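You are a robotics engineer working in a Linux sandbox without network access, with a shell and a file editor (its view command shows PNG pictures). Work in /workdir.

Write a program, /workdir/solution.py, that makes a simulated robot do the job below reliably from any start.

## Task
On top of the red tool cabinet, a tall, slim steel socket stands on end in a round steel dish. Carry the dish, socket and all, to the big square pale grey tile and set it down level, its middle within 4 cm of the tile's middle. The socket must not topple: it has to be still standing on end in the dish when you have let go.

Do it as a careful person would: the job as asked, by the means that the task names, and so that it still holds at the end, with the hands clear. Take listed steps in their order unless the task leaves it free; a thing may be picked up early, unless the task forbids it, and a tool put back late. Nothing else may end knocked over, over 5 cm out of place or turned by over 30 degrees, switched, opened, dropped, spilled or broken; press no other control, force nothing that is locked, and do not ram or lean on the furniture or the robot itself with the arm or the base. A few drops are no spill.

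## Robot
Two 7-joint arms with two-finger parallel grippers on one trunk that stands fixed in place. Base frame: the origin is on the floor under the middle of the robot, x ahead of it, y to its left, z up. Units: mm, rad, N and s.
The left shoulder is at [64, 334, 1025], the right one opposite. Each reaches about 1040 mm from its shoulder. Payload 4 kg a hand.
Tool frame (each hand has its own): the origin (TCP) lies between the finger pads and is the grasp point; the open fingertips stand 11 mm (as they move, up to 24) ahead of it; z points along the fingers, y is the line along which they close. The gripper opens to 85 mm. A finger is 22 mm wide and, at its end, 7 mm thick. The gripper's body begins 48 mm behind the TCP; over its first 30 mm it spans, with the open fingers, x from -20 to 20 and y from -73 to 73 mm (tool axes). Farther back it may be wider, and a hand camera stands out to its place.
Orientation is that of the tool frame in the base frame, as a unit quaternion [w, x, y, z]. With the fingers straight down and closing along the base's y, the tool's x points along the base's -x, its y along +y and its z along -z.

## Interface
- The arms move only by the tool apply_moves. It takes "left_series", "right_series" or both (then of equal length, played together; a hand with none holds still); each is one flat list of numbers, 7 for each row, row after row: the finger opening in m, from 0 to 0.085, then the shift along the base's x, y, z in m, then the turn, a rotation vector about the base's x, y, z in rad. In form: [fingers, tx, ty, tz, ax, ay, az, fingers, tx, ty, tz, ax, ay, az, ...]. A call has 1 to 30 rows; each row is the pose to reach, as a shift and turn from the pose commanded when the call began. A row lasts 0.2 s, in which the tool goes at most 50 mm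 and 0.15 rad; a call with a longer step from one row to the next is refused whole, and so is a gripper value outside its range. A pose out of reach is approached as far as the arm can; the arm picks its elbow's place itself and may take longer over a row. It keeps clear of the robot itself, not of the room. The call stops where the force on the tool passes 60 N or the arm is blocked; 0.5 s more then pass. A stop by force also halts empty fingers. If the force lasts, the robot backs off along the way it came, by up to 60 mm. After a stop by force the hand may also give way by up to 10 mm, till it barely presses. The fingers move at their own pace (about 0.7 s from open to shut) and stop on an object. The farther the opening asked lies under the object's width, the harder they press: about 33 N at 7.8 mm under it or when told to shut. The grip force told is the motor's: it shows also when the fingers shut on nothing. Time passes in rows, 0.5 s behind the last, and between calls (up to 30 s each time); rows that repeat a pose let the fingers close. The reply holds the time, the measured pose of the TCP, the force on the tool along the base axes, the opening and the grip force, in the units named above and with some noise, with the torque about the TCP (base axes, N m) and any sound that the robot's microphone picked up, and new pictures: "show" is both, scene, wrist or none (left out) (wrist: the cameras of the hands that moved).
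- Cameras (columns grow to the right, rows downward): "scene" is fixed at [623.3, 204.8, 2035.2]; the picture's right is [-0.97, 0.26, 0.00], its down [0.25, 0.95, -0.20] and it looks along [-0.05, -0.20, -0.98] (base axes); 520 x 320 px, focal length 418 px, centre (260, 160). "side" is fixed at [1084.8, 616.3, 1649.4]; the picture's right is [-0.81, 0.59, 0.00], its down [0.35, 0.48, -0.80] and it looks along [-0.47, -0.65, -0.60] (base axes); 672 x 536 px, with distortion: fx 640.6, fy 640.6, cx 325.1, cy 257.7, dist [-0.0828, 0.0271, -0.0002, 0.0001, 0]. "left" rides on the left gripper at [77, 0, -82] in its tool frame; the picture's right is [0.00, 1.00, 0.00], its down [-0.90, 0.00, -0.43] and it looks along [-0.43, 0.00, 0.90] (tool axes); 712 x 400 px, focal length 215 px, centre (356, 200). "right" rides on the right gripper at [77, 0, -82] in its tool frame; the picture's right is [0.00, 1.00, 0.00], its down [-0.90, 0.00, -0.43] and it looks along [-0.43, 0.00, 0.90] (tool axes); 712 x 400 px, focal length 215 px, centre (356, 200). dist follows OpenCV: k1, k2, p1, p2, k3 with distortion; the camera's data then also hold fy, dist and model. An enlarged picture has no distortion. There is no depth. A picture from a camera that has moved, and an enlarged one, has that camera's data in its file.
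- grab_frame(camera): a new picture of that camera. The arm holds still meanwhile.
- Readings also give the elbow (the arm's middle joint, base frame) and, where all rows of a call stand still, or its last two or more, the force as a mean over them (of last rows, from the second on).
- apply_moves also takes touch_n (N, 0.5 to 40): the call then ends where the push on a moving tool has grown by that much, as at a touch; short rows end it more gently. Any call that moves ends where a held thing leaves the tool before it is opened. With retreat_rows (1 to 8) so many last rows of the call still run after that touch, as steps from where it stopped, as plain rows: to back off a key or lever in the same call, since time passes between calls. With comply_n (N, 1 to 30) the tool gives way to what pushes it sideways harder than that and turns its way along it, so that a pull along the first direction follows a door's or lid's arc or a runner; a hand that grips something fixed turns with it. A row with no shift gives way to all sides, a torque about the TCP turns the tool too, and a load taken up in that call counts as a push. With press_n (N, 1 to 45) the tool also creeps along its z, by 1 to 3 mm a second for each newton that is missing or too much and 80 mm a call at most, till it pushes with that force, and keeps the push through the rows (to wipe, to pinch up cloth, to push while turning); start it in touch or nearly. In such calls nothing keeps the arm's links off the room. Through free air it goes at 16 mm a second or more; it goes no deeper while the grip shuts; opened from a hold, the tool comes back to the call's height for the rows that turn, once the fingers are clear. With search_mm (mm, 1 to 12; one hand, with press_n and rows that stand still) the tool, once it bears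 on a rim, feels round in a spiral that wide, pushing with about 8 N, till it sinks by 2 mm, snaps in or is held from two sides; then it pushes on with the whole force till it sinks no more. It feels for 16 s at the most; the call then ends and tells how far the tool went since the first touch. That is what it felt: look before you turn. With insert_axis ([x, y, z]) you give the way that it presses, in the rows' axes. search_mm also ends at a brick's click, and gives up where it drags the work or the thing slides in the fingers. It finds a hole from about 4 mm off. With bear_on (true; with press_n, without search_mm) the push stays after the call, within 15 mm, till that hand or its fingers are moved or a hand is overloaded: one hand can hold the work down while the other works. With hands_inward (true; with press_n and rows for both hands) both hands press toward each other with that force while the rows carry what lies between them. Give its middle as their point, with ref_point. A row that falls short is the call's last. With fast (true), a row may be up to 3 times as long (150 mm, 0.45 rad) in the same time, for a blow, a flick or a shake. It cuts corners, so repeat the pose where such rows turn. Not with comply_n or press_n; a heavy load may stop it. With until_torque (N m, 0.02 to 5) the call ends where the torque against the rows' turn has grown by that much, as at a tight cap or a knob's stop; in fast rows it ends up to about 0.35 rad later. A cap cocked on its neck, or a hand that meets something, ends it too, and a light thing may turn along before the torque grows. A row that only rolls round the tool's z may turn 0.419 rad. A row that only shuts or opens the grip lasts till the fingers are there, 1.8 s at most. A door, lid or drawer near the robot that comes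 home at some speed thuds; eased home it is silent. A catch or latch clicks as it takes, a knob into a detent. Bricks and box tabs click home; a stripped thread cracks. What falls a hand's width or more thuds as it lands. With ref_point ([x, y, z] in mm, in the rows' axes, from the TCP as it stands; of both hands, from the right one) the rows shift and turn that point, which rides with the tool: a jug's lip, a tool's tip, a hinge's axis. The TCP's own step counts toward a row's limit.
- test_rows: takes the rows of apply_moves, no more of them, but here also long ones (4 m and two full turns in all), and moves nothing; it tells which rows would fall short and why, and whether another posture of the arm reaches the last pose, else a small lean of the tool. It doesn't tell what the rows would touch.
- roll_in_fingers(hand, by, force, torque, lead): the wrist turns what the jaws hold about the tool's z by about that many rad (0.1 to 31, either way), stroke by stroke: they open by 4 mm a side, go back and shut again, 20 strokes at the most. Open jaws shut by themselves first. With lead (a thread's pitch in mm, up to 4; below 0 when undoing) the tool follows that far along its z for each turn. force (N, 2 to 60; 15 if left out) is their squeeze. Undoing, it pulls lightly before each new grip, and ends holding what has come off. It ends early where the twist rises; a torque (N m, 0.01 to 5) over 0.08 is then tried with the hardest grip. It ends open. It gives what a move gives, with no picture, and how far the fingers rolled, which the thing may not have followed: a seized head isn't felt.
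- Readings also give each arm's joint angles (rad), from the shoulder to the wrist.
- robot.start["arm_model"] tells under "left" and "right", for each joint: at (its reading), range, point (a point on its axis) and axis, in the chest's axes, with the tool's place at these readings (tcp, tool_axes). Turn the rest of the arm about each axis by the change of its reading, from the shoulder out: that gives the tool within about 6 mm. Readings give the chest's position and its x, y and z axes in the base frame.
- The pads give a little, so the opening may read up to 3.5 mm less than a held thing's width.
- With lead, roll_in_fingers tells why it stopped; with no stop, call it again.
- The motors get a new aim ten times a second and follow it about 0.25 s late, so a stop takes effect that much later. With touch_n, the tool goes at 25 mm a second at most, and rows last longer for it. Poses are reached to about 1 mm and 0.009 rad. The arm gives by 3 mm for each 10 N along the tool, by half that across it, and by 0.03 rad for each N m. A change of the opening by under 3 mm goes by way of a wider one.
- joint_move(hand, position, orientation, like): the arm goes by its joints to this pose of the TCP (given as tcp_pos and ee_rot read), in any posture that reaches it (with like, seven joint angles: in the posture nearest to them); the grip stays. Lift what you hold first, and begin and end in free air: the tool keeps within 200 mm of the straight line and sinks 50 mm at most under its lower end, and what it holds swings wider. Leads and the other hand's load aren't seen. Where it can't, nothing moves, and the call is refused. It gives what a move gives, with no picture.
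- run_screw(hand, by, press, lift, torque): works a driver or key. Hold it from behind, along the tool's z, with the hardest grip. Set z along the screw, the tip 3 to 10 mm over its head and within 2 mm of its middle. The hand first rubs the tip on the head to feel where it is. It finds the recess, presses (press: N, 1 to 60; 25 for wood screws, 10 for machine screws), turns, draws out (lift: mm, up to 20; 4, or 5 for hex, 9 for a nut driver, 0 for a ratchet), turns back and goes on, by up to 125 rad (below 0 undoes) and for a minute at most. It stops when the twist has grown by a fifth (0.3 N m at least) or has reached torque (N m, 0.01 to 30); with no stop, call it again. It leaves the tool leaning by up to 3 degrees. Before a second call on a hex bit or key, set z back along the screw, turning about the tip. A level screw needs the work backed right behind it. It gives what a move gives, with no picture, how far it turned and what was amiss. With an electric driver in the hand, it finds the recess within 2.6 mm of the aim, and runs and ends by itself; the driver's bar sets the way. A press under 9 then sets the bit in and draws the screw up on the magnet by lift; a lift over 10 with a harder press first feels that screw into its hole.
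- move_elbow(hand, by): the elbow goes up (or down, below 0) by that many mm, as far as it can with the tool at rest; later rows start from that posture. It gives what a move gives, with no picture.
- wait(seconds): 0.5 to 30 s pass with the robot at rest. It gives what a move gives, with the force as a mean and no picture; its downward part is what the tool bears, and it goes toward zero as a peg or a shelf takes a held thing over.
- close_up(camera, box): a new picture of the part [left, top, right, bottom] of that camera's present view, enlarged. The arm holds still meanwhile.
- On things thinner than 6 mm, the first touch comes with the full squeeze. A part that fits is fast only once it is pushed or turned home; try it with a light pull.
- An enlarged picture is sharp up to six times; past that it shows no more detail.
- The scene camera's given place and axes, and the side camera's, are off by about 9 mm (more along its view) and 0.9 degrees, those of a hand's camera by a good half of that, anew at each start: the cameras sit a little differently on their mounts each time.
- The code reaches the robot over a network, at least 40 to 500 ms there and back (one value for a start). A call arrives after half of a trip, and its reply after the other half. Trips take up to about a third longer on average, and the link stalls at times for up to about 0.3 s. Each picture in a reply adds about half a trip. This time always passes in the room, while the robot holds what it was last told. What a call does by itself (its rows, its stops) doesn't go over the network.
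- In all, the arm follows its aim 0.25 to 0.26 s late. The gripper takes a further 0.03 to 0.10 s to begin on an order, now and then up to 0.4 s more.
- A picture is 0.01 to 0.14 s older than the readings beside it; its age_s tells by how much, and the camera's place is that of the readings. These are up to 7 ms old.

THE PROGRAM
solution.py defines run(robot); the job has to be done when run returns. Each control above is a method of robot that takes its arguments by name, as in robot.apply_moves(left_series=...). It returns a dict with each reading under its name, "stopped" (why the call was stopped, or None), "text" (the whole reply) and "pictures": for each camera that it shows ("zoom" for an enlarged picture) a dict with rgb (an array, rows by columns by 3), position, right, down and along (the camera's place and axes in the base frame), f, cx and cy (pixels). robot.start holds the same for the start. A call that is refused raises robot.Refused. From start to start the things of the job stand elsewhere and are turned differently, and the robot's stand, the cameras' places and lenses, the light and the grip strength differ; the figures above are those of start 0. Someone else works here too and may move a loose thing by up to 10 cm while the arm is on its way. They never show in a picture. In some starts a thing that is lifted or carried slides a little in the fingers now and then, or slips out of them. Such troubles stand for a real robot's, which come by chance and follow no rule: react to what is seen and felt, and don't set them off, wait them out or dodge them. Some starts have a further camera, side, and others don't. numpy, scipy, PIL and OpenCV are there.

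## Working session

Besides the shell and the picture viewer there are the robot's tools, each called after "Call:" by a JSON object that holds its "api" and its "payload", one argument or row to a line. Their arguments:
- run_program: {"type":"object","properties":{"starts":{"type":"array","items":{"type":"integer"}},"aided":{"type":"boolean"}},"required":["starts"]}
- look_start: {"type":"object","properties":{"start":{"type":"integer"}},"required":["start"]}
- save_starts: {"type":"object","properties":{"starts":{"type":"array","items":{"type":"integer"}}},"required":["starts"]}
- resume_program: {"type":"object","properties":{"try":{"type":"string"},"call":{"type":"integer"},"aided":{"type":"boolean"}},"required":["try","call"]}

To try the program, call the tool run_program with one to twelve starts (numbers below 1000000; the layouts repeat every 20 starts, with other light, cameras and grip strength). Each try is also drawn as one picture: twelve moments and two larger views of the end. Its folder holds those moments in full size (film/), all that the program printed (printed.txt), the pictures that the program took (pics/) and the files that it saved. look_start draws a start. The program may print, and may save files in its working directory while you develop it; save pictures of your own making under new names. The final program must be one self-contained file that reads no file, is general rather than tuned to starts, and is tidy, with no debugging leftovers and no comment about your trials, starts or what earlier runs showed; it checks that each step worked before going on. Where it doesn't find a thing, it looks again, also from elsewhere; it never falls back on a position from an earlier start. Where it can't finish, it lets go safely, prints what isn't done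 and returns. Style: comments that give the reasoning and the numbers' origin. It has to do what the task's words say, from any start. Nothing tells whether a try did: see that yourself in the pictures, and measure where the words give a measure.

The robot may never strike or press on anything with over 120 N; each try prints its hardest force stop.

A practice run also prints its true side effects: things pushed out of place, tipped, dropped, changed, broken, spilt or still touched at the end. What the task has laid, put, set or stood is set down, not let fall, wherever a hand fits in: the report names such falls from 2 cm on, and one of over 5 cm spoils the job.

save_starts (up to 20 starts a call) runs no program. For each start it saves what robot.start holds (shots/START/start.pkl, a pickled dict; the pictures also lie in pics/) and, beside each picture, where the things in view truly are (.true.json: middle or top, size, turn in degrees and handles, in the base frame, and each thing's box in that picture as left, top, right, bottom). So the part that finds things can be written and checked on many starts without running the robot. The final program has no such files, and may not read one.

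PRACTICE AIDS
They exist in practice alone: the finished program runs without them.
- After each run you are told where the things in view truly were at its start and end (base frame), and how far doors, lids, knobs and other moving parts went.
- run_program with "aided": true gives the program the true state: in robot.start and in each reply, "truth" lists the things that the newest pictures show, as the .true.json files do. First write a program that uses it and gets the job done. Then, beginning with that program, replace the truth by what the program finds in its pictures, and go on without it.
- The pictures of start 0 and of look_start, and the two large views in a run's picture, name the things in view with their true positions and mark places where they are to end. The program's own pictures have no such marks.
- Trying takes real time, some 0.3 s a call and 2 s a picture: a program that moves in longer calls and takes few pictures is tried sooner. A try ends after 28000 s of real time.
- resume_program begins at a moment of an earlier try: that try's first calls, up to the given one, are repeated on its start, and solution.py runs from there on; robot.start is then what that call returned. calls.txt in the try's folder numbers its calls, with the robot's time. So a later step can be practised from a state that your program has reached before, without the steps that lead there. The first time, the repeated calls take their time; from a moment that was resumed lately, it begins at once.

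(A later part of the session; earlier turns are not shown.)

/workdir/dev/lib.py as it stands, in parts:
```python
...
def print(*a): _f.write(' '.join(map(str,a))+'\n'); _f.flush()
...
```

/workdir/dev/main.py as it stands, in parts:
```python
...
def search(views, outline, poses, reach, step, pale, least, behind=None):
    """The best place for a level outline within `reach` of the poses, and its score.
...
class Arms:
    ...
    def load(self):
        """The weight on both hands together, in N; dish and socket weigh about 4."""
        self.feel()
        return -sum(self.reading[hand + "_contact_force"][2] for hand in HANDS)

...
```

Call:
{"api": "run_program", "payload": {
  "starts": [22,48,49,50,51,52,53,54,55,56,57,58],
  "aided": true
}}

```text
start 22: the program ran to its end; ended at 182 s after 119 calls; force stops 0; side effects: none; picture: runs/013_start22/film.png
truly, at the start (base frame, mm): steel parts dish middle [536.0, 130.0, 981.0], turned -90.0 degrees; glazed floor tile middle [653.0, -197.0, 964.0], turned 34.0 degrees; deep socket middle [536.0, 130.0, 1011.0], turned -90.0 degrees; top tool cabinet drawer middle [544.0, -100.0, 852.0], slid to 0.0 (shut 0.0, open 375.0)
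truly, at the end (base frame, mm): steel parts dish middle [653.0, -197.0, 990.0], turned -91.0 degrees; glazed floor tile middle [653.0, -197.0, 964.0], turned 34.0 degrees; deep socket middle [656.0, -192.0, 1020.0], turned -96.0 degrees; top tool cabinet drawer middle [544.0, -100.0, 852.0], slid to 0.0 (shut 0.0, open 375.0); wood offcut middle [756.0, 100.0, 970.0], turned -90.0 degrees; second tool cabinet drawer middle [544.0, -100.0, 726.0], slid to 0.0 (shut 0.0, open 375.0)
truly, parts that move: top tool cabinet drawer slides from 0 (shut) to 375 (open) mm: 0 at the start, 0 to 0 on the way, 0 at the end; vice jaw slides from 0 (shut) to 80 (open) mm: 0 at the start, 0 to 0 on the way, 0 at the end; second tool cabinet drawer slides from 0 (shut) to 375 (open) mm: 0 at the start, 0 to 0 on the way, 0 at the end
The dish stands 1 mm from the tile's middle, with the socket on end.

start 48: the program ran to its end; ended at 146 s after 81 calls; force stops 0; side effects: none; picture: runs/013_start48/film.png
truly, at the start (base frame, mm): steel parts dish middle [660.0, 130.0, 981.0], turned -90.0 degrees; glazed floor tile middle [662.0, -161.0, 964.0], turned -15.0 degrees; vice jaw middle [390.0, 640.0, 1010.0], slid to 0.0 (shut 0.0, open 80.0); vice screw bar middle [315.0, 640.0, 986.0], turned to 0.0 degrees (shut 0.0, open 200.0); top tool cabinet drawer middle [594.0, -100.0, 852.0], slid to 0.0 (shut 0.0, open 375.0)
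truly, at the end (base frame, mm): steel parts dish middle [662.0, -160.0, 990.0], turned -91.0 degrees; glazed floor tile middle [662.0, -161.0, 964.0], turned -15.0 degrees; deep socket middle [662.0, -160.0, 1020.0], turned -91.0 degrees; top tool cabinet drawer middle [594.0, -100.0, 852.0], slid to 0.0 (shut 0.0, open 375.0)
truly, parts that move: vice jaw slides from 0 (shut) to 80 (open) mm: 0 at the start, 0 to 0 on the way, 0 at the end; vice screw bar turns from 0 (shut) to 200 (open) degrees: 0 at the start, 0 to 0 on the way, 0 at the end; top tool cabinet drawer slides from 0 (shut) to 375 (open) mm: 0 at the start, 0 to 0 on the way, 0 at the end; second tool cabinet drawer slides from 0 (shut) to 375 (open) mm: 0 at the start, 0 to 0 on the way, 0 at the end
The dish stands 1 mm from the tile's middle, with the socket on end.

start 49: the program ran to its end; ended at 148 s after 95 calls; force stops 0; side effects: none; picture: runs/013_start49/film.png
truly, at the start (base frame, mm): steel parts dish middle [610.0, 180.0, 981.0], turned -90.0 degrees; glazed floor tile middle [691.0, -226.0, 964.0], turned -178.0 degrees; vice jaw middle [340.0, 690.0, 1010.0], slid to 0.0 (shut 0.0, open 80.0); vice screw bar middle [265.0, 690.0, 986.0], turned to 0.0 degrees (shut 0.0, open 200.0); top tool cabinet drawer middle [544.0, -50.0, 852.0], slid to 0.0 (shut 0.0, open 375.0)
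truly, at the end (base frame, mm): steel parts dish middle [690.0, -227.0, 990.0], turned -89.0 degrees; glazed floor tile middle [691.0, -226.0, 964.0], turned -178.0 degrees; deep socket middle [690.0, -227.0, 1020.0], turned -89.0 degrees; top tool cabinet drawer middle [544.0, -50.0, 852.0], slid to 0.0 (shut 0.0, open 375.0)
truly, parts that move: vice jaw slides from 0 (shut) to 80 (open) mm: 0 at the start, 0 to 0 on the way, 0 at the end; vice screw bar turns from 0 (shut) to 200 (open) degrees: 0 at the start, 0 to 0 on the way, 0 at the end; top tool cabinet drawer slides from 0 (shut) to 375 (open) mm: 0 at the start, 0 to 0 on the way, 0 at the end; second tool cabinet drawer slides from 0 (shut) to 375 (open) mm: 0 at the start, 0 to 0 on the way, 0 at the end
The dish stands 2 mm from the tile's middle, with the socket on end.

start 50: the program ran to its end; ended at 127 s after 87 calls; force stops 0; side effects: none; picture: runs/013_start50/film.png
truly, at the start (base frame, mm): steel parts dish middle [684.0, 180.0, 981.0], turned -90.0 degrees; glazed floor tile middle [705.0, -142.0, 964.0], turned 39.0 degrees; vice jaw middle [390.0, 690.0, 1010.0], slid to 0.0 (shut 0.0, open 80.0); vice screw bar middle [315.0, 690.0, 986.0], turned to 0.0 degrees (shut 0.0, open 200.0); top tool cabinet drawer middle [594.0, -50.0, 852.0], slid to 0.0 (shut 0.0, open 375.0)
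truly, at the end (base frame, mm): steel parts dish middle [705.0, -141.0, 990.0], turned -91.0 degrees; glazed floor tile middle [705.0, -142.0, 964.0], turned 39.0 degrees; deep socket middle [705.0, -141.0, 1020.0], turned -91.0 degrees; top tool cabinet drawer middle [594.0, -50.0, 852.0], slid to 0.0 (shut 0.0, open 375.0); wood offcut middle [900.0, 150.0, 970.0], turned -90.0 degrees
truly, parts that move: vice jaw slides from 0 (shut) to 80 (open) mm: 0 at the start, 0 to 0 on the way, 0 at the end; vice screw bar turns from 0 (shut) to 200 (open) degrees: 0 at the start, 0 to 0 on the way, 0 at the end; top tool cabinet drawer slides from 0 (shut) to 375 (open) mm: 0 at the start, 0 to 0 on the way, 0 at the end; second tool cabinet drawer slides from 0 (shut) to 375 (open) mm: 0 at the start, 0 to 0 on the way, 0 at the end
The dish stands 1 mm from the tile's middle, with the socket on end.

start 51: the program ran to its end; ended at 129 s after 89 calls; force stops 0; side effects: none; picture: runs/013_start51/film.png
truly, at the start (base frame, mm): steel parts dish middle [630.0, 176.0, 981.0], turned -90.0 degrees; glazed floor tile middle [734.0, -214.0, 964.0], turned 104.0 degrees; vice jaw middle [390.0, 640.0, 1010.0], slid to 0.0 (shut 0.0, open 80.0); vice screw bar middle [315.0, 640.0, 986.0], turned to 0.0 degrees (shut 0.0, open 200.0); top tool cabinet drawer middle [594.0, -100.0, 852.0], slid to 0.0 (shut 0.0, open 375.0)
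truly, at the end (base frame, mm): steel parts dish middle [733.0, -212.0, 990.0], turned -92.0 degrees; glazed floor tile middle [734.0, -214.0, 964.0], turned 104.0 degrees; deep socket middle [733.0, -211.0, 1020.0], turned -92.0 degrees; top tool cabinet drawer middle [594.0, -100.0, 852.0], slid to 0.0 (shut 0.0, open 375.0); second tool cabinet drawer middle [594.0, -100.0, 726.0], slid to 0.0 (shut 0.0, open 375.0); wood offcut middle [850.0, 146.0, 970.0], turned -90.0 degrees
truly, parts that move: vice jaw slides from 0 (shut) to 80 (open) mm: 0 at the start, 0 to 0 on the way, 0 at the end; vice screw bar turns from 0 (shut) to 200 (open) degrees: 0 at the start, 0 to 0 on the way, 0 at the end; top tool cabinet drawer slides from 0 (shut) to 375 (open) mm: 0 at the start, 0 to 0 on the way, 0 at the end; second tool cabinet drawer slides from 0 (shut) to 375 (open) mm: 0 at the start, 0 to 0 on the way, 0 at the end; third tool cabinet drawer slides from 0 (shut) to 375 (open) mm: 0 at the start, 0 to 0 on the way, 0 at the end
The dish stands 3 mm from the tile's middle, with the socket on end.

start 52: the program ran to its end; ended at 218 s after 163 calls; force stops 0; side effects: none; picture: runs/013_start52/film.png
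truly, at the start (base frame, mm): steel parts dish middle [630.0, 221.0, 981.0], turned -90.0 degrees; glazed floor tile middle [728.0, -111.0, 964.0], turned 76.0 degrees; deep socket middle [630.0, 221.0, 1011.0], turned -90.0 degrees; top tool cabinet drawer middle [594.0, -50.0, 852.0], slid to 0.0 (shut 0.0, open 375.0)
truly, at the end (base frame, mm): steel parts dish middle [729.0, -109.0, 990.0], turned -83.0 degrees; glazed floor tile middle [728.0, -111.0, 964.0], turned 76.0 degrees; deep socket middle [729.0, -109.0, 1020.0], turned -83.0 degrees; top tool cabinet drawer middle [594.0, -50.0, 852.0], slid to 0.0 (shut 0.0, open 375.0); wood offcut middle [850.0, 191.0, 970.0], turned -90.0 degrees; second tool cabinet drawer middle [594.0, -50.0, 726.0], slid to 0.0 (shut 0.0, open 375.0); third tool cabinet drawer middle [594.0, -50.0, 599.0], slid to 0.0 (shut 0.0, open 375.0)
truly, parts that move: top tool cabinet drawer slides from 0 (shut) to 375 (open) mm: 0 at the start, 0 to 0 on the way, 0 at the end; vice jaw slides from 0 (shut) to 80 (open) mm: 0 at the start, 0 to 0 on the way, 0 at the end; second tool cabinet drawer slides from 0 (shut) to 375 (open) mm: 0 at the start, 0 to 0 on the way, 0 at the end; vice screw bar turns from 0 (shut) to 200 (open) degrees: 0 at the start, 0 to 0 on the way, 0 at the end; third tool cabinet drawer slides from 0 (shut) to 375 (open) mm: 0 at the start, 0 to 0 on the way, 0 at the end
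The dish stands 2 mm from the tile's middle, with the socket on end.

start 53: the program ran to its end; ended at 124 s after 77 calls; force stops 0; side effects: none; picture: runs/013_start53/film.png
truly, at the start (base frame, mm): steel parts dish middle [630.0, 217.0, 981.0], turned -90.0 degrees; glazed floor tile middle [688.0, -99.0, 964.0], turned 12.0 degrees; vice jaw middle [390.0, 690.0, 1010.0], slid to 0.0 (shut 0.0, open 80.0); vice screw bar middle [315.0, 690.0, 986.0], turned to 0.0 degrees (shut 0.0, open 200.0); top tool cabinet drawer middle [594.0, -50.0, 852.0], slid to 0.0 (shut 0.0, open 375.0)
truly, at the end (base frame, mm): steel parts dish middle [688.0, -94.0, 990.0], turned -90.0 degrees; glazed floor tile middle [688.0, -99.0, 964.0], turned 12.0 degrees; deep socket middle [688.0, -94.0, 1020.0], turned -90.0 degrees; top tool cabinet drawer middle [594.0, -50.0, 852.0], slid to 0.0 (shut 0.0, open 375.0); wood offcut middle [850.0, 187.0, 970.0], turned -90.0 degrees
truly, parts that move: vice jaw slides from 0 (shut) to 80 (open) mm: 0 at the start, 0 to 0 on the way, 0 at the end; vice screw bar turns from 0 (shut) to 200 (open) degrees: 0 at the start, 0 to 0 on the way, 0 at the end; top tool cabinet drawer slides from 0 (shut) to 375 (open) mm: 0 at the start, 0 to 0 on the way, 0 at the end; second tool cabinet drawer slides from 0 (shut) to 375 (open) mm: 0 at the start, 0 to 0 on the way, 0 at the end
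The dish stands 4 mm from the tile's middle, with the socket on end.

start 54: the program ran to its end; ended at 118 s after 75 calls; force stops 0; side effects: none; picture: runs/013_start54/film.png
truly, at the start (base frame, mm): steel parts dish middle [580.0, 199.0, 981.0], turned -90.0 degrees; glazed floor tile middle [663.0, -98.0, 964.0], turned -154.0 degrees; deep socket middle [580.0, 199.0, 1011.0], turned -90.0 degrees; top tool cabinet drawer middle [544.0, -50.0, 852.0], slid to 0.0 (shut 0.0, open 375.0)
truly, at the end (base frame, mm): steel parts dish middle [663.0, -98.0, 990.0], turned -91.0 degrees; glazed floor tile middle [663.0, -98.0, 964.0], turned -154.0 degrees; deep socket middle [662.0, -98.0, 1020.0], turned -92.0 degrees; wood offcut middle [800.0, 169.0, 970.0], turned -90.0 degrees; top tool cabinet drawer middle [544.0, -50.0, 852.0], slid to 0.0 (shut 0.0, open 375.0); second tool cabinet drawer middle [544.0, -50.0, 726.0], slid to 0.0 (shut 0.0, open 375.0)
truly, parts that move: top tool cabinet drawer slides from 0 (shut) to 375 (open) mm: 0 at the start, 0 to 0 on the way, 0 at the end; vice jaw slides from 0 (shut) to 80 (open) mm: 0 at the start, 0 to 0 on the way, 0 at the end; second tool cabinet drawer slides from 0 (shut) to 375 (open) mm: 0 at the start, 0 to 0 on the way, 0 at the end; vice screw bar turns from 0 (shut) to 200 (open) degrees: 0 at the start, 0 to 0 on the way, 0 at the end; third tool cabinet drawer slides from 0 (shut) to 375 (open) mm: 0 at the start, 0 to 0 on the way, 0 at the end
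The dish stands 1 mm from the tile's middle, with the socket on end.

start 55: the program ran to its end; ended at 162 s after 85 calls; force stops 0; side effects: none; picture: runs/013_start55/film.png
truly, at the start (base frame, mm): steel parts dish middle [680.0, 177.0, 981.0], turned -90.0 degrees; glazed floor tile middle [715.0, -170.0, 964.0], turned 107.0 degrees; vice screw bar middle [365.0, 640.0, 986.0], turned to 0.0 degrees (shut 0.0, open 200.0); vice jaw middle [440.0, 640.0, 1010.0], slid to 0.0 (shut 0.0, open 80.0)
truly, at the end (base frame, mm): steel parts dish middle [715.0, -169.0, 990.0], turned -93.0 degrees; glazed floor tile middle [715.0, -170.0, 964.0], turned 107.0 degrees; deep socket middle [715.0, -169.0, 1020.0], turned -93.0 degrees; top tool cabinet drawer middle [644.0, -100.0, 852.0], slid to 0.0 (shut 0.0, open 375.0)
truly, parts that move: vice screw bar turns from 0 (shut) to 200 (open) degrees: 0 at the start, 0 to 0 on the way, 0 at the end; vice jaw slides from 0 (shut) to 80 (open) mm: 0 at the start, 0 to 0 on the way, 0 at the end; top tool cabinet drawer slides from 0 (shut) to 375 (open) mm: 0 at the start, 0 to 0 on the way, 0 at the end; second tool cabinet drawer slides from 0 (shut) to 375 (open) mm: 0 at the start, 0 to 0 on the way, 0 at the end
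The dish stands 1 mm from the tile's middle, with the socket on end.

start 56: the program ran to its end; ended at 173 s after 123 calls; force stops 0; side effects: none; picture: runs/013_start56/film.png
truly, at the start (base frame, mm): steel parts dish middle [580.0, 213.0, 981.0], turned -90.0 degrees; glazed floor tile middle [607.0, -62.0, 964.0], turned -82.0 degrees; deep socket middle [580.0, 213.0, 1011.0], turned -90.0 degrees; top tool cabinet drawer middle [544.0, -50.0, 852.0], slid to 0.0 (shut 0.0, open 375.0)
truly, at the end (base frame, mm): steel parts dish middle [606.0, -61.0, 990.0], turned -91.0 degrees; glazed floor tile middle [607.0, -62.0, 964.0], turned -81.0 degrees; deep socket middle [605.0, -60.0, 1020.0], turned -91.0 degrees; top tool cabinet drawer middle [544.0, -50.0, 852.0], slid to 0.0 (shut 0.0, open 375.0); wood offcut middle [800.0, 183.0, 970.0], turned -90.0 degrees
truly, parts that move: top tool cabinet drawer slides from 0 (shut) to 375 (open) mm: 0 at the start, 0 to 0 on the way, 0 at the end; vice jaw slides from 0 (shut) to 80 (open) mm: 0 at the start, 0 to 0 on the way, 0 at the end; vice screw bar turns from 0 (shut) to 200 (open) degrees: 0 at the start, 0 to 0 on the way, 0 at the end; second tool cabinet drawer slides from 0 (shut) to 375 (open) mm: 0 at the start, 0 to 0 on the way, 0 at the end
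The dish stands 1 mm from the tile's middle, with the socket on end.

start 57: the program ran to its end; ended at 142 s after 79 calls; force stops 0; side effects: none; picture: runs/013_start57/film.png
truly, at the start (base frame, mm): steel parts dish middle [580.0, 209.0, 981.0], turned -90.0 degrees; glazed floor tile middle [599.0, -54.0, 964.0], turned -84.0 degrees; vice jaw middle [340.0, 690.0, 1010.0], slid to 0.0 (shut 0.0, open 80.0); vice screw bar middle [265.0, 690.0, 986.0], turned to 0.0 degrees (shut 0.0, open 200.0); top tool cabinet drawer middle [544.0, -50.0, 852.0], slid to 0.0 (shut 0.0, open 375.0); deep socket middle [580.0, 209.0, 1011.0], turned -90.0 degrees
truly, at the end (base frame, mm): steel parts dish middle [600.0, -54.0, 990.0], turned -90.0 degrees; glazed floor tile middle [599.0, -54.0, 964.0], turned -84.0 degrees; deep socket middle [600.0, -54.0, 1020.0], turned -90.0 degrees; top tool cabinet drawer middle [544.0, -50.0, 852.0], slid to 0.0 (shut 0.0, open 375.0); wood offcut middle [800.0, 179.0, 970.0], turned -90.0 degrees
truly, parts that move: vice jaw slides from 0 (shut) to 80 (open) mm: 0 at the start, 0 to 0 on the way, 0 at the end; vice screw bar turns from 0 (shut) to 200 (open) degrees: 0 at the start, 0 to 0 on the way, 0 at the end; top tool cabinet drawer slides from 0 (shut) to 375 (open) mm: 0 at the start, 0 to 0 on the way, 0 at the end; second tool cabinet drawer slides from 0 (shut) to 375 (open) mm: 0 at the start, 0 to 0 on the way, 0 at the end
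The dish stands 1 mm from the tile's middle, with the socket on end.

start 58: the program ran to its end; ended at 140 s after 81 calls; force stops 0; side effects: none; picture: runs/013_start58/film.png
truly, at the start (base frame, mm): steel parts dish middle [660.0, 130.0, 981.0], turned -90.0 degrees; glazed floor tile middle [694.0, -222.0, 964.0], turned -163.0 degrees; vice jaw middle [390.0, 640.0, 1010.0], slid to 0.0 (shut 0.0, open 80.0); vice screw bar middle [315.0, 640.0, 986.0], turned to 0.0 degrees (shut 0.0, open 200.0); top tool cabinet drawer middle [594.0, -100.0, 852.0], slid to 0.0 (shut 0.0, open 375.0)
truly, at the end (base frame, mm): steel parts dish middle [693.0, -220.0, 990.0], turned -88.0 degrees; glazed floor tile middle [694.0, -222.0, 964.0], turned -163.0 degrees; deep socket middle [693.0, -220.0, 1020.0], turned -89.0 degrees; top tool cabinet drawer middle [594.0, -100.0, 852.0], slid to 0.0 (shut 0.0, open 375.0)
truly, parts that move: vice jaw slides from 0 (shut) to 80 (open) mm: 0 at the start, 0 to 0 on the way, 0 at the end; vice screw bar turns from 0 (shut) to 200 (open) degrees: 0 at the start, 0 to 0 on the way, 0 at the end; top tool cabinet drawer slides from 0 (shut) to 375 (open) mm: 0 at the start, 0 to 0 on the way, 0 at the end; second tool cabinet drawer slides from 0 (shut) to 375 (open) mm: 0 at the start, 0 to 0 on the way, 0 at the end
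The dish stands 2 mm from the tile's middle, with the socket on end.
```

```bash
cd /workdir && python dev/sum3.py 013; cat > dev/short.sh <<'E'
#!/bin/bash
# compact view of a trace between call numbers
grep -v "search\|share\|reach_down->\|pinch->" runs/$1/trace.txt | awk -v a=$2 -v b=$3 '/^#/{n=substr($1,2)+0} n>=a&&n<=b' | sed -e 's/ dish (/ (/; s/ ERR([^)]*) tile ([^)]*) ERR([^)]*)//; s/stopped in row//; s/: the force on the tool changed.*/ touch/; s/; the commanded.*//' | cut -c1-190
E
chmod +x dev/short.sh
```

```text
start22 SC0.22 G.x[flat] G.........I | pinchcalls 6 share 0.76 maxtilt 7 mouth ['0.61'] err 4.6 tile 3 St7 S(3,5,30)
start48 SC0.21 G.........I | pinchcalls 3 share 0.74 maxtilt 2 mouth ['0.60'] err 1.4 tile 3 St2 S(0,0,30)
start49 SC0.25t G.........t.t..I | pinchcalls 3 share 0.69 maxtilt 2 mouth ['0.53'] err 1.3 tile 15 St2 S(0,0,30)
start50 SC0.22 G..........I | pinchcalls 3 share 0.69 maxtilt 4 mouth ['0.55'] err 2.1 tile 4 St4 S(0,0,30)
start51 SC0.23 G...........I | pinchcalls 3 share 0.83 maxtilt 1 mouth ['0.61'] err 1.7 tile 2 St2 S(0,1,30)
start52 SC0.25 G.........RxRxRxRxRxR.R.R.RxRxR.R.R.R.R.RRRIR | pinchcalls 5 share 0.72 maxtilt 3 mouth ['0.66'] err 1.3 tile 2 St5 S(0,0,30)
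start53 SC0.22 G........I | pinchcalls 3 share 0.78 maxtilt 4 mouth ['0.65'] err 1.3 tile 2 St4 S(0,0,30)
start54 SC0.25 G........IR | pinchcalls 3 share 0.69 maxtilt 2 mouth ['0.64'] err 1.1 tile 3 St3 S(-1,0,30)
start55 SC0.19 G..........I | pinchcalls 3 share 0.71 maxtilt 1 mouth ['0.66'] err 1.5 tile 2 St2 S(0,0,30)
start56 SC0.25 G...x[EMPTY][flat].. G.......I | pinchcalls 6 share 0.78 maxtilt 7 mouth ['0.55'] err 1.9 tile 3 St7 S(-1,1,30)
start57 SC0.23 G........I | pinchcalls 3 share 0.77 maxtilt 4 mouth ['0.56'] err 1.8 tile 1 St4 S(0,0,30)
start58 SC0.20 G.........I | pinchcalls 3 share 0.73 maxtilt 4 mouth ['0.61'] err 2.0 tile 1 St4 S(0,0,30)
```

```bash
cd /workdir && dev/short.sh 013_start52 28 90 | grep -v feel; python - <<'E'
import pickle
L=[x for x in pickle.load(open('/workdir/runs/013_start52/log.pkl','rb')) if x[0]!='mounts']
k=0
for i,(n,kw,r) in enumerate(L):
    if n=='apply_moves':
        o=[l for l in r['text'].split('\n') if 'reach' in l]
        if i<75 or (o and i>155): print(i+1,r['left_joint angles'],r['right_joint angles'],r['right_tcp_pos'],r['left_tcp_pos'],o if k<2 or i>155 else ''); k+=bool(o)
E
```

```text
#28 t57 reach_down.set_fingers L z1004 F(0,-1,1) w11.5 g0 R z1006 F(-1,0,1) w11.8 g1 | D(630,221,981) t0 S(0,0,30) t0 
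#29 t58 grip.reach_down L z1003 F(1,1,-0) w11.5 g0 R z1003 F(-1,2,2) w11.6 g1 | D(630,221,981) t0 S(0,0,30) t0 
#30 t60 pinch.set_fingers L z1003 F(0,-2,2) w8.3 g1 R z1003 F(-0,3,2) w9.1 g2 | D(630,220,981) t0 S(0,0,30) t0 
#31 t61 pinch.set_fingers L z1003 F(-3,-4,2) w5.4 g31 R z1004 F(1,4,1) w7.2 g5 | D(632,219,982) t1 S(0,0,30) t1 
#32 t67 pinch.set_fingers L z1003 F(-3,-4,3) w5.4 g31 R z1004 F(2,3,2) w7.2 g5 | D(632,219,982) t1 S(0,0,30) t1 
#33 t70 pinch.set_fingers L z1003 F(-2,-2,1) w5.4 g30 R z1005 F(-1,1,-0) w8.5 g1 | D(634,220,983) t2 S(0,1,30) t2 
#34 t71 pinch.set_fingers L z1003 F(-1,-3,2) w5.4 g30 R z1004 F(-1,2,-1) w6.4 g43 | D(634,220,982) t2 S(0,0,30) t2 
#35 t73 carry.move_dish L z1022 F(-1,-4,-2) w5.4 g30 R z1021 F(-1,5,-3) w6.4 g42 | D(632,220,1000) t2 S(1,0,30) t2 
   see_tile->True (633.3,219.6,1021.2) tilt(-0.6,2.0) depth(-1.5,1.0)
#39 t79 carry.move_dish L z1026 F(0,-4,-2) w5.4 g30 R z1025 F(-0,4,-2) w5.9 g42 | D(645,177,1003) t2 S(1,0,30) t2 
   see_tile->True (645.8,176.4,1024.6) tilt(-0.5,2.0) depth(-1.5,0.8)
#43 t84 carry.move_dish L z1026 F(1,-4,-2) w5.4 g30 R z1024 F(-0,4,-2) w5.9 g42 | D(657,133,1004) t2 S(1,0,30) t2 
   see_tile->True (658.3,133.1,1025.0) tilt(-0.6,1.9) depth(-1.4,1.5)
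#47 t90 carry.move_dish L z1026 F(1,-3,-2) w5.4 g30 R z1024 F(-1,4,-2) w5.9 g42 | D(670,90,1003) t2 S(1,0,30) t2 
   see_tile->True (670.8,89.5,1024.6) tilt(-0.7,2.1) depth(-1.6,1.3)
#51 t95 carry.move_dish L z1025 F(-0,-4,-2) w5.4 g30 R z1024 F(-0,4,-2) w5.9 g42 | D(682,47,1003) t2 S(1,0,30) t2 
   see_tile->True (682.4,46.6,1023.9) tilt(-0.8,1.9) depth(-2.2,1.0)
#55 t101 carry.move_dish L z1026 F(1,-4,-1) w5.4 g30 R z1024 F(1,4,-2) w5.9 g42 | D(694,3,1003) t2 S(1,0,30) t2 
   see_tile->True (694.7,2.6,1024.5) tilt(-0.5,2.0) depth(-1.6,1.1)
#59 t106 carry.move_dish L z1025 F(0,-5,-1) w5.4 g30 R z1024 F(-0,5,-2) w5.9 g42 | D(707,-40,1003) t2 S(1,0,30) t2 
   see_tile->True (707.2,-40.4,1024.5) tilt(-0.8,1.9) depth(-1.6,1.3)
#63 t112 carry.move_dish L z1024 F(-0,-4,-2) w5.4 g31 R z1024 F(-1,5,-2) w5.9 g42 | D(720,-83,1001) t2 S(1,0,30) t2 
   see_tile->True (720.4,-82.6,1022.4) tilt(-0.3,1.8) depth(-1.7,-1.3)
#67 t116 carry.move_dish L z1025 F(1,-6,-2) w5.4 g31 R z1025 F(-2,5,-1) w5.9 g41 | D(721,-88,1002) t2 S(1,0,30) t2 ['left hand out of reach, approached as far as the arm can: row 2 (row 2: j
   see_tile->True (721.3,-87.8,1023.2) tilt(-0.3,1.8) depth(-1.7,-1.5)
#71 t120 carry.move_dish L z1024 F(0,-1,-2) w5.3 g30 R z1025 F(0,2,-2) w5.9 g42 | D(721,-90,1001) t2 S(1,0,30) t2 ['left hand out of reach, approached as far as the arm can: row 2 (row 2: jo
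   see_tile->True (721.7,-90.6,1022.9) tilt(-0.4,2.0) depth(-1.5,-1.2)
#75 t124 carry.move_dish L z1024 F(1,-2,-2) w5.3 g30 R z1026 F(-1,1,-3) w5.9 g42 | D(721,-92,1002) t2 S(1,0,30) t2 ['left hand out of reach, approached as far as the arm can: row 2 (row 2: j
   see_tile->True (721.4,-92.5,1023.6) tilt(-0.7,1.7) depth(-1.3,-1.2)
#79 t128 carry.move_dish L z1023 F(2,-2,-1) w5.3 g30 R z1026 F(-2,1,-2) w5.9 g42 | D(722,-93,1002) t2 S(0,0,30) t2 ['left hand out of reach, approached as far as the arm can: row 2 (row 2: j
   see_tile->True (722.1,-93.5,1022.8) tilt(-1.3,1.6) depth(-2.1,-1.4)
#83 t133 carry.move_dish L z1023 F(2,-0,-2) w5.3 g30 R z1026 F(-3,1,-3) w5.9 g42 | D(722,-95,1002) t2 S(1,0,30) t2 ['left hand out of reach, approached as far as the arm can: row 2 (row 2: j
   see_tile->True (722.5,-94.9,1023.0) tilt(-1.4,1.5) depth(-1.5,-1.4)
#87 t137 carry.move_dish L z1022 F(2,-1,-1) w5.3 g30 R z1026 F(-3,1,-3) w5.9 g42 | D(722,-96,1001) t2 S(1,0,30) t2 ['left hand out of reach, approached as far as the arm can: row 2 (row 2: j
   see_tile->True (722.9,-96.3,1022.5) tilt(-1.5,1.4) depth(-1.8,-1.3)
1 [0.482, 0.099, 0.297, 1.244, -0.028, 1.803, 0.852] [0.429, 0.103, 0.243, 1.243, -0.03, 1.803, 0.853] [400.7, -250.0, 1204.9] [400.1, 250.1, 1205.5] []
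4 [0.648, 0.017, 0.141, 1.595, 0.33, 1.002, -0.6] [0.602, 0.024, 0.094, 1.58, 0.332, 1.016, -0.611] [520.4, -170.0, 1181.1] [519.0, 169.7, 1178.8] []
7 [0.421, -0.086, 0.417, 1.665, 0.037, 1.028, -0.009] [1.009, 0.538, 0.026, 0.871, 0.428, 1.443, -0.986] [499.8, 110.2, 1169.3] [502.2, 340.0, 1172.0] []
10 [0.52, -0.037, 0.813, 1.822, -0.508, 0.967, 1.11] [0.951, 0.349, 0.108, 1.37, 0.199, 0.836, -1.744] [505.0, 114.2, 1122.6] [504.2, 331.7, 1122.5] []
13 [0.44, -0.017, 0.768, 1.801, -0.543, 0.991, -0.241] [0.771, 0.384, -0.178, 1.312, 0.37, 0.895, -0.463] [508.9, 123.1, 1126.3] [508.9, 337.7, 1126.6] []
16 [0.698, -0.457, 0.768, 2.452, -0.342, 0.084, 0.318] [1.754, 0.375, 0.714, 1.836, 1.056, 0.588, -2.126] [448.3, 106.7, 1086.7] [448.5, 341.3, 1084.4] []
19 [2.253, -0.473, 2.15, 1.426, 0.066, 0.99, -0.065] [0.517, 0.646, -0.323, 0.939, 0.271, 1.04, -0.876] [630.5, 110.1, 1102.3] [631.4, 332.6, 1104.2] []
22 [2.276, -0.496, 2.159, 1.578, 0.103, 0.813, -0.094] [0.553, 0.679, -0.29, 1.038, 0.3, 0.908, -0.932] [629.3, 127.8, 1052.9] [628.2, 313.4, 1052.8] []
25 [2.349, -0.536, 2.222, 1.674, 0.136, 0.667, -0.122] [0.588, 0.73, -0.262, 1.091, 0.321, 0.805, -0.977] [629.7, 144.9, 1005.3] [630.2, 296.0, 1003.9] []
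28 [2.353, -0.541, 2.22, 1.662, 0.14, 0.686, -0.119] [0.583, 0.73, -0.267, 1.093, 0.319, 0.803, -0.965] [629.5, 145.2, 1005.7] [630.2, 295.9, 1004.3] []
29 [2.361, -0.539, 2.227, 1.667, 0.141, 0.675, -0.131] [0.588, 0.733, -0.262, 1.094, 0.321, 0.796, -0.976] [630.5, 146.1, 1003.4] [630.6, 294.9, 1002.9] []
30 [2.354, -0.539, 2.22, 1.676, 0.138, 0.663, -0.126] [0.586, 0.733, -0.262, 1.098, 0.319, 0.787, -0.977] [630.3, 147.3, 1003.1] [630.7, 293.2, 1003.4] []
31 [2.349, -0.538, 2.213, 1.681, 0.141, 0.661, -0.115] [0.59, 0.733, -0.258, 1.093, 0.325, 0.791, -0.977] [631.9, 147.2, 1004.2] [629.0, 291.6, 1003.3] []
32 [2.349, -0.538, 2.213, 1.681, 0.141, 0.661, -0.115] [0.59, 0.733, -0.258, 1.093, 0.325, 0.791, -0.977] [632.0, 147.2, 1004.3] [629.1, 291.6, 1003.2] []
33 [2.351, -0.538, 2.217, 1.681, 0.138, 0.66, -0.124] [0.588, 0.731, -0.26, 1.093, 0.325, 0.789, -0.969] [631.8, 147.6, 1005.4] [629.4, 293.1, 1003.0] []
34 [2.36, -0.534, 2.224, 1.677, 0.145, 0.665, -0.129] [0.595, 0.737, -0.257, 1.084, 0.332, 0.801, -0.965] [631.6, 148.0, 1004.4] [629.6, 292.7, 1003.3] []
35 [2.353, -0.517, 2.204, 1.632, 0.14, 0.735, -0.134] [0.593, 0.726, -0.264, 1.049, 0.314, 0.848, -0.958] [629.9, 148.0, 1021.1] [629.3, 292.3, 1022.1] []
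39 [2.485, -0.522, 2.244, 1.593, 0.182, 0.73, -0.246] [0.501, 0.682, -0.288, 1.124, 0.286, 0.817, -0.885] [642.8, 104.9, 1024.6] [641.7, 249.4, 1025.6] []
43 [2.637, -0.529, 2.318, 1.548, 0.209, 0.723, -0.34] [0.4, 0.649, -0.319, 1.19, 0.253, 0.782, -0.799] [655.2, 60.9, 1024.4] [653.7, 205.7, 1025.9] []
47 [2.772, -0.56, 2.363, 1.485, 0.265, 0.731, -0.447] [0.298, 0.627, -0.349, 1.236, 0.218, 0.763, -0.712] [667.5, 17.5, 1024.4] [666.5, 162.3, 1025.5] []
51 [2.911, -0.59, 2.428, 1.41, 0.298, 0.747, -0.529] [0.192, 0.613, -0.382, 1.271, 0.183, 0.75, -0.618] [679.6, -25.4, 1024.0] [678.5, 119.2, 1025.2] []
55 [3.002, -0.656, 2.391, 1.316, 0.424, 0.794, -0.667] [0.086, 0.609, -0.417, 1.286, 0.147, 0.752, -0.518] [691.9, -69.2, 1024.2] [690.9, 75.3, 1025.5] []
59 [3.07, -0.745, 2.299, 1.206, 0.595, 0.869, -0.806] [-0.016, 0.614, -0.449, 1.281, 0.117, 0.768, -0.421] [704.4, -112.2, 1024.3] [703.4, 32.4, 1025.2] []
63 [3.075, -0.983, 1.843, 1.077, 1.119, 1.124, -1.054] [-0.113, 0.628, -0.48, 1.265, 0.089, 0.789, -0.33] [716.7, -155.8, 1024.2] [716.4, -10.2, 1023.9] []
67 [3.074, -1.084, 1.632, 1.065, 1.328, 1.251, -1.112] [-0.126, 0.63, -0.485, 1.262, 0.086, 0.794, -0.318] [717.7, -160.7, 1025.2] [717.1, -15.2, 1024.7] ['left hand out of reach, approached as far as the arm can: row 2 (row 2: joint 1 at its end (1 is at the shoulder); short by 3.0 mm and 0.0 rad)']
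71 [3.087, -1.077, 1.655, 1.049, 1.311, 1.248, -1.1] [-0.126, 0.632, -0.48, 1.258, 0.087, 0.801, -0.314] [718.1, -163.4, 1024.7] [717.3, -18.0, 1024.1] ['left hand out of reach, approached as far as the arm can: row 2 (row 2: joint 1 at its end (1 is at the shoulder); short by 7.0 mm and 0.0 rad)']
75 [3.087, -1.077, 1.655, 1.056, 1.318, 1.243, -1.107] [-0.127, 0.63, -0.48, 1.257, 0.089, 0.803, -0.307] [718.3, -165.0, 1025.8] [716.8, -20.0, 1024.1] 
160 [3.079, -1.079, 1.665, 1.129, 1.361, 1.161, -1.208] [-0.206, 0.682, -0.515, 1.246, 0.061, 0.787, -0.208] [731.6, -192.7, 1006.4] [716.3, -35.5, 1019.7] ['left hand out of reach, approached as far as the arm can: row 1 (row 1: joint 1 at its end (1 is at the shoulder); short by 8.0 mm and 0.035 rad)']
161 [3.079, -1.079, 1.665, 1.129, 1.361, 1.161, -1.208] [-0.195, 0.665, -0.503, 1.25, 0.072, 0.799, -0.22] [728.4, -196.1, 1011.2] [716.3, -35.6, 1019.6] ['left hand out of reach, approached as far as the arm can: row 1 (row 1: joint 1 at its end (1 is at the shoulder); short by 8.0 mm and 0.017 rad)']
```

```bash
cd /workdir && python - <<'E'
import pickle,glob,numpy as np,re
np.set_printoptions(precision=2,suppress=True,linewidth=250)
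s=pickle.load(open('shots/0/start.pkl','rb'))
for h in('left','right'): print(h,np.array(s['arm_model'][h]['range']).ravel())
print(s['arm_model']['left'].keys()); print(np.array(s['arm_model']['left']['point']),np.array(s['arm_model']['left']['axis']))
for d in sorted(glob.glob('runs/01[123]_start*')):
    L=[x for x in pickle.load(open(d+'/log.pkl','rb')) if x[0]!='mounts']
    M=[(i+1,r) for i,(n,kw,r) in enumerate(L) if n=='apply_moves']
    q=np.array([r['left_joint angles'] for i,r in M]); p=np.array([r['right_joint angles'] for i,r in M])
    R=[(i,re.search(r'(\w+) hand out.*?\(row \d+: (.*?)[;(]',r['text']).groups()) for i,r in M if 'out of reach' in r['text']]
    print(d[5:],'L view4',q[5,:4],'hover',q[6,:4],'end',q[-3,:4],'j1max',q[:,0].max(),'R',p[:,0].min(),p[:,0].max(),p[:,1].min(),R[:1])
E
```

```text
left [-3.05  3.05 -2.2   2.2  -3.05  3.05  0.03  2.53 -3.05  3.05 -2.04  2.04 -3.05  3.05]
right [-3.05  3.05 -2.2   2.2  -3.05  3.05  0.03  2.53 -3.05  3.05 -2.04  2.04 -3.05  3.05]
dict_keys(['at', 'range', 'point', 'axis', 'slides', 'tcp', 'tool_axes'])
[[  60.   330.  -128.4]
 [  64.   333.6    0. ]
 [  67.2  339.6  210.4]
 [  62.5  335.8  420.8]
 [ 238.1  232.9  466.5]
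 [ 328.7  183.3  489.7]
 [ 328.7  183.2  322.2]] [[ 0.    0.   -1.  ]
 [ 0.75  0.66  0.  ]
 [-0.01  0.01  1.  ]
 [ 0.48  0.88 -0.  ]
 [ 0.86 -0.47  0.22]
 [ 0.48  0.88 -0.  ]
 [ 0.   -0.   -1.  ]]
011_start30 L view4 [ 0.68 -0.25  0.65  2.33] hover [0.14 0.47 0.45 1.24] end [0.8  0.72 0.52 1.13] j1max 1.178 R -0.257 1.751 0.021 []
011_start31 L view4 [-0.14 -0.4  -0.36  2.42] hover [0.49 0.15 0.6  1.77] end [1.03 0.93 0.82 0.91] j1max 1.356 R -0.682 1.222 0.023 []
012_start22 L view4 [-0.13 -0.57 -0.72  2.53] hover [0.54 0.02 0.02 1.59] end [1.04 0.75 0.61 1.1 ] j1max 1.382 R -0.599 1.292 -0.246 [(16, ('left', 'joint 4 at its end '))]
012_start23 L view4 [ 0.93 -0.39  0.93  2.36] hover [0.51 0.51 1.06 1.38] end [0.92 0.85 1.01 1.09] j1max 1.358 R -0.361 1.635 0.026 []
012_start27 L view4 [ 0.31 -0.2   0.2   2.32] hover [0.29 0.41 0.58 1.4 ] end [0.89 0.77 0.69 1.14] j1max 1.178 R -0.161 1.728 0.028 []
012_start33 L view4 [-0.13 -0.14  0.48  2.29] hover [0.03 0.45 0.43 1.28] end [0.79 0.66 0.51 1.23] j1max 1.225 R -0.267 1.662 0.026 []
012_start39 L view4 [-0.13 -0.24 -0.33  2.33] hover [0.1  0.39 0.15 1.33] end [0.79 0.7  0.27 1.09] j1max 1.276 R -0.6 1.496 0.023 []
012_start40 L view4 [-0.6   0.06 -0.07  2.11] hover [-0.18  0.57  0.1   1.07] end [0.47 0.76 0.2  1.03] j1max 0.937 R 0.096 1.613 0.026 []
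012_start41 L view4 [ 0.09 -0.39 -0.7   2.37] hover [0.46 0.11 0.41 1.71] end [0.87 0.76 0.45 1.03] j1max 1.26 R -0.717 0.782 -0.058 []
012_start43 L view4 [ 0.72 -0.34  0.8   2.33] hover [0.39 0.45 0.82 1.37] end [0.87 0.78 0.81 1.11] j1max 1.304 R -0.367 1.609 0.024 []
012_start44 L view4 [ 1.1  -0.81  1.17  2.2 ] hover [ 2.16 -0.77  1.81  1.2 ] end [ 2.94 -0.8   2.22  1.2 ] j1max 2.955 R 0.08 1.581 0.024 []
012_start45 L view4 [-0.22 -0.55 -0.52  2.44] hover [0.21 0.12 0.29 1.7 ] end [1.   0.72 0.45 1.1 ] j1max 1.466 R -0.977 1.004 0.024 []
012_start46 L view4 [ 0.18 -0.05  0.3   2.24] hover [0.33 0.45 0.61 1.4 ] end [0.97 0.88 0.81 1.01] j1max 1.379 R -0.328 1.639 0.023 []
012_start47 L view4 [ 0.41 -0.19  0.3   2.33] hover [0.27 0.41 0.55 1.4 ] end [0.87 0.76 0.65 1.13] j1max 1.182 R -0.178 1.754 0.023 []
013_start22 L view4 [ 0.3  -0.53 -0.64  2.36] hover [ 1.06 -0.06  0.91  1.86] end [1.15 0.81 0.88 1.1 ] j1max 1.466 R -1.072 0.763 -0.311 []
013_start48 L view4 [-0.2  -0.26 -0.45  2.37] hover [0.44 0.33 0.57 1.47] end [0.97 0.7  0.61 1.18] j1max 1.269 R -0.719 1.108 0.024 []
013_start49 L view4 [-0.15 -0.51 -0.48  2.41] hover [0.4  0.16 0.52 1.66] end [0.95 0.86 0.56 0.85] j1max 1.393 R -0.737 0.965 0.033 []
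013_start50 L view4 [ 0.2  -0.26  0.1   2.34] hover [0.13 0.41 0.34 1.32] end [0.8  0.72 0.45 1.13] j1max 1.119 R -0.328 1.663 0.023 []
013_start51 L view4 [-0.13 -0.43 -0.34  2.42] hover [0.31 0.14 0.4  1.77] end [0.99 0.9  0.7  0.9 ] j1max 1.321 R -0.728 1.148 0.023 []
013_start52 L view4 [ 0.7  -0.46  0.77  2.45] hover [ 2.25 -0.47  2.15  1.43] end [ 3.08 -1.08  1.67  1.13] j1max 3.103 R -0.211 1.754 0.024 [(67, ('left', 'joint 1 at its end '))]
013_start53 L view4 [ 0.09 -0.27  0.53  2.35] hover [0.07 0.4  0.47 1.35] end [0.71 0.66 0.46 1.25] j1max 1.26 R -0.246 1.656 0.026 []
013_start54 L view4 [ 0.3  -0.59  0.14  2.47] hover [ 2.   -0.33  1.91  1.66] end [ 3.05 -0.89  1.87  1.33] j1max 3.061 R -0.304 1.585 0.023 [(73, ('left', 'joint 1 at its end '))]
013_start55 L view4 [-0.27 -0.25 -0.41  2.35] hover [0.04 0.3  0.12 1.51] end [0.83 0.76 0.37 1.05] j1max 1.292 R -0.279 1.723 0.03 []
013_start56 L view4 [ 1.   -0.83  0.87  2.36] hover [ 2.06 -0.72  1.61  1.46] end [ 3.01 -0.55  2.23  1.64] j1max 3.054 R -0.251 1.669 -0.003 []
013_start57 L view4 [ 0.19 -0.37  0.72  2.34] hover [0.2  0.34 0.64 1.47] end [0.8  0.48 0.56 1.59] j1max 1.557 R -0.068 1.691 -0.017 []
013_start58 L view4 [-0.04 -0.21 -0.69  2.29] hover [-0.09  0.28 -0.22  1.5 ] end [0.8  0.81 0.09 0.9 ] j1max 1.173 R -0.112 1.909 0.026 []
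```

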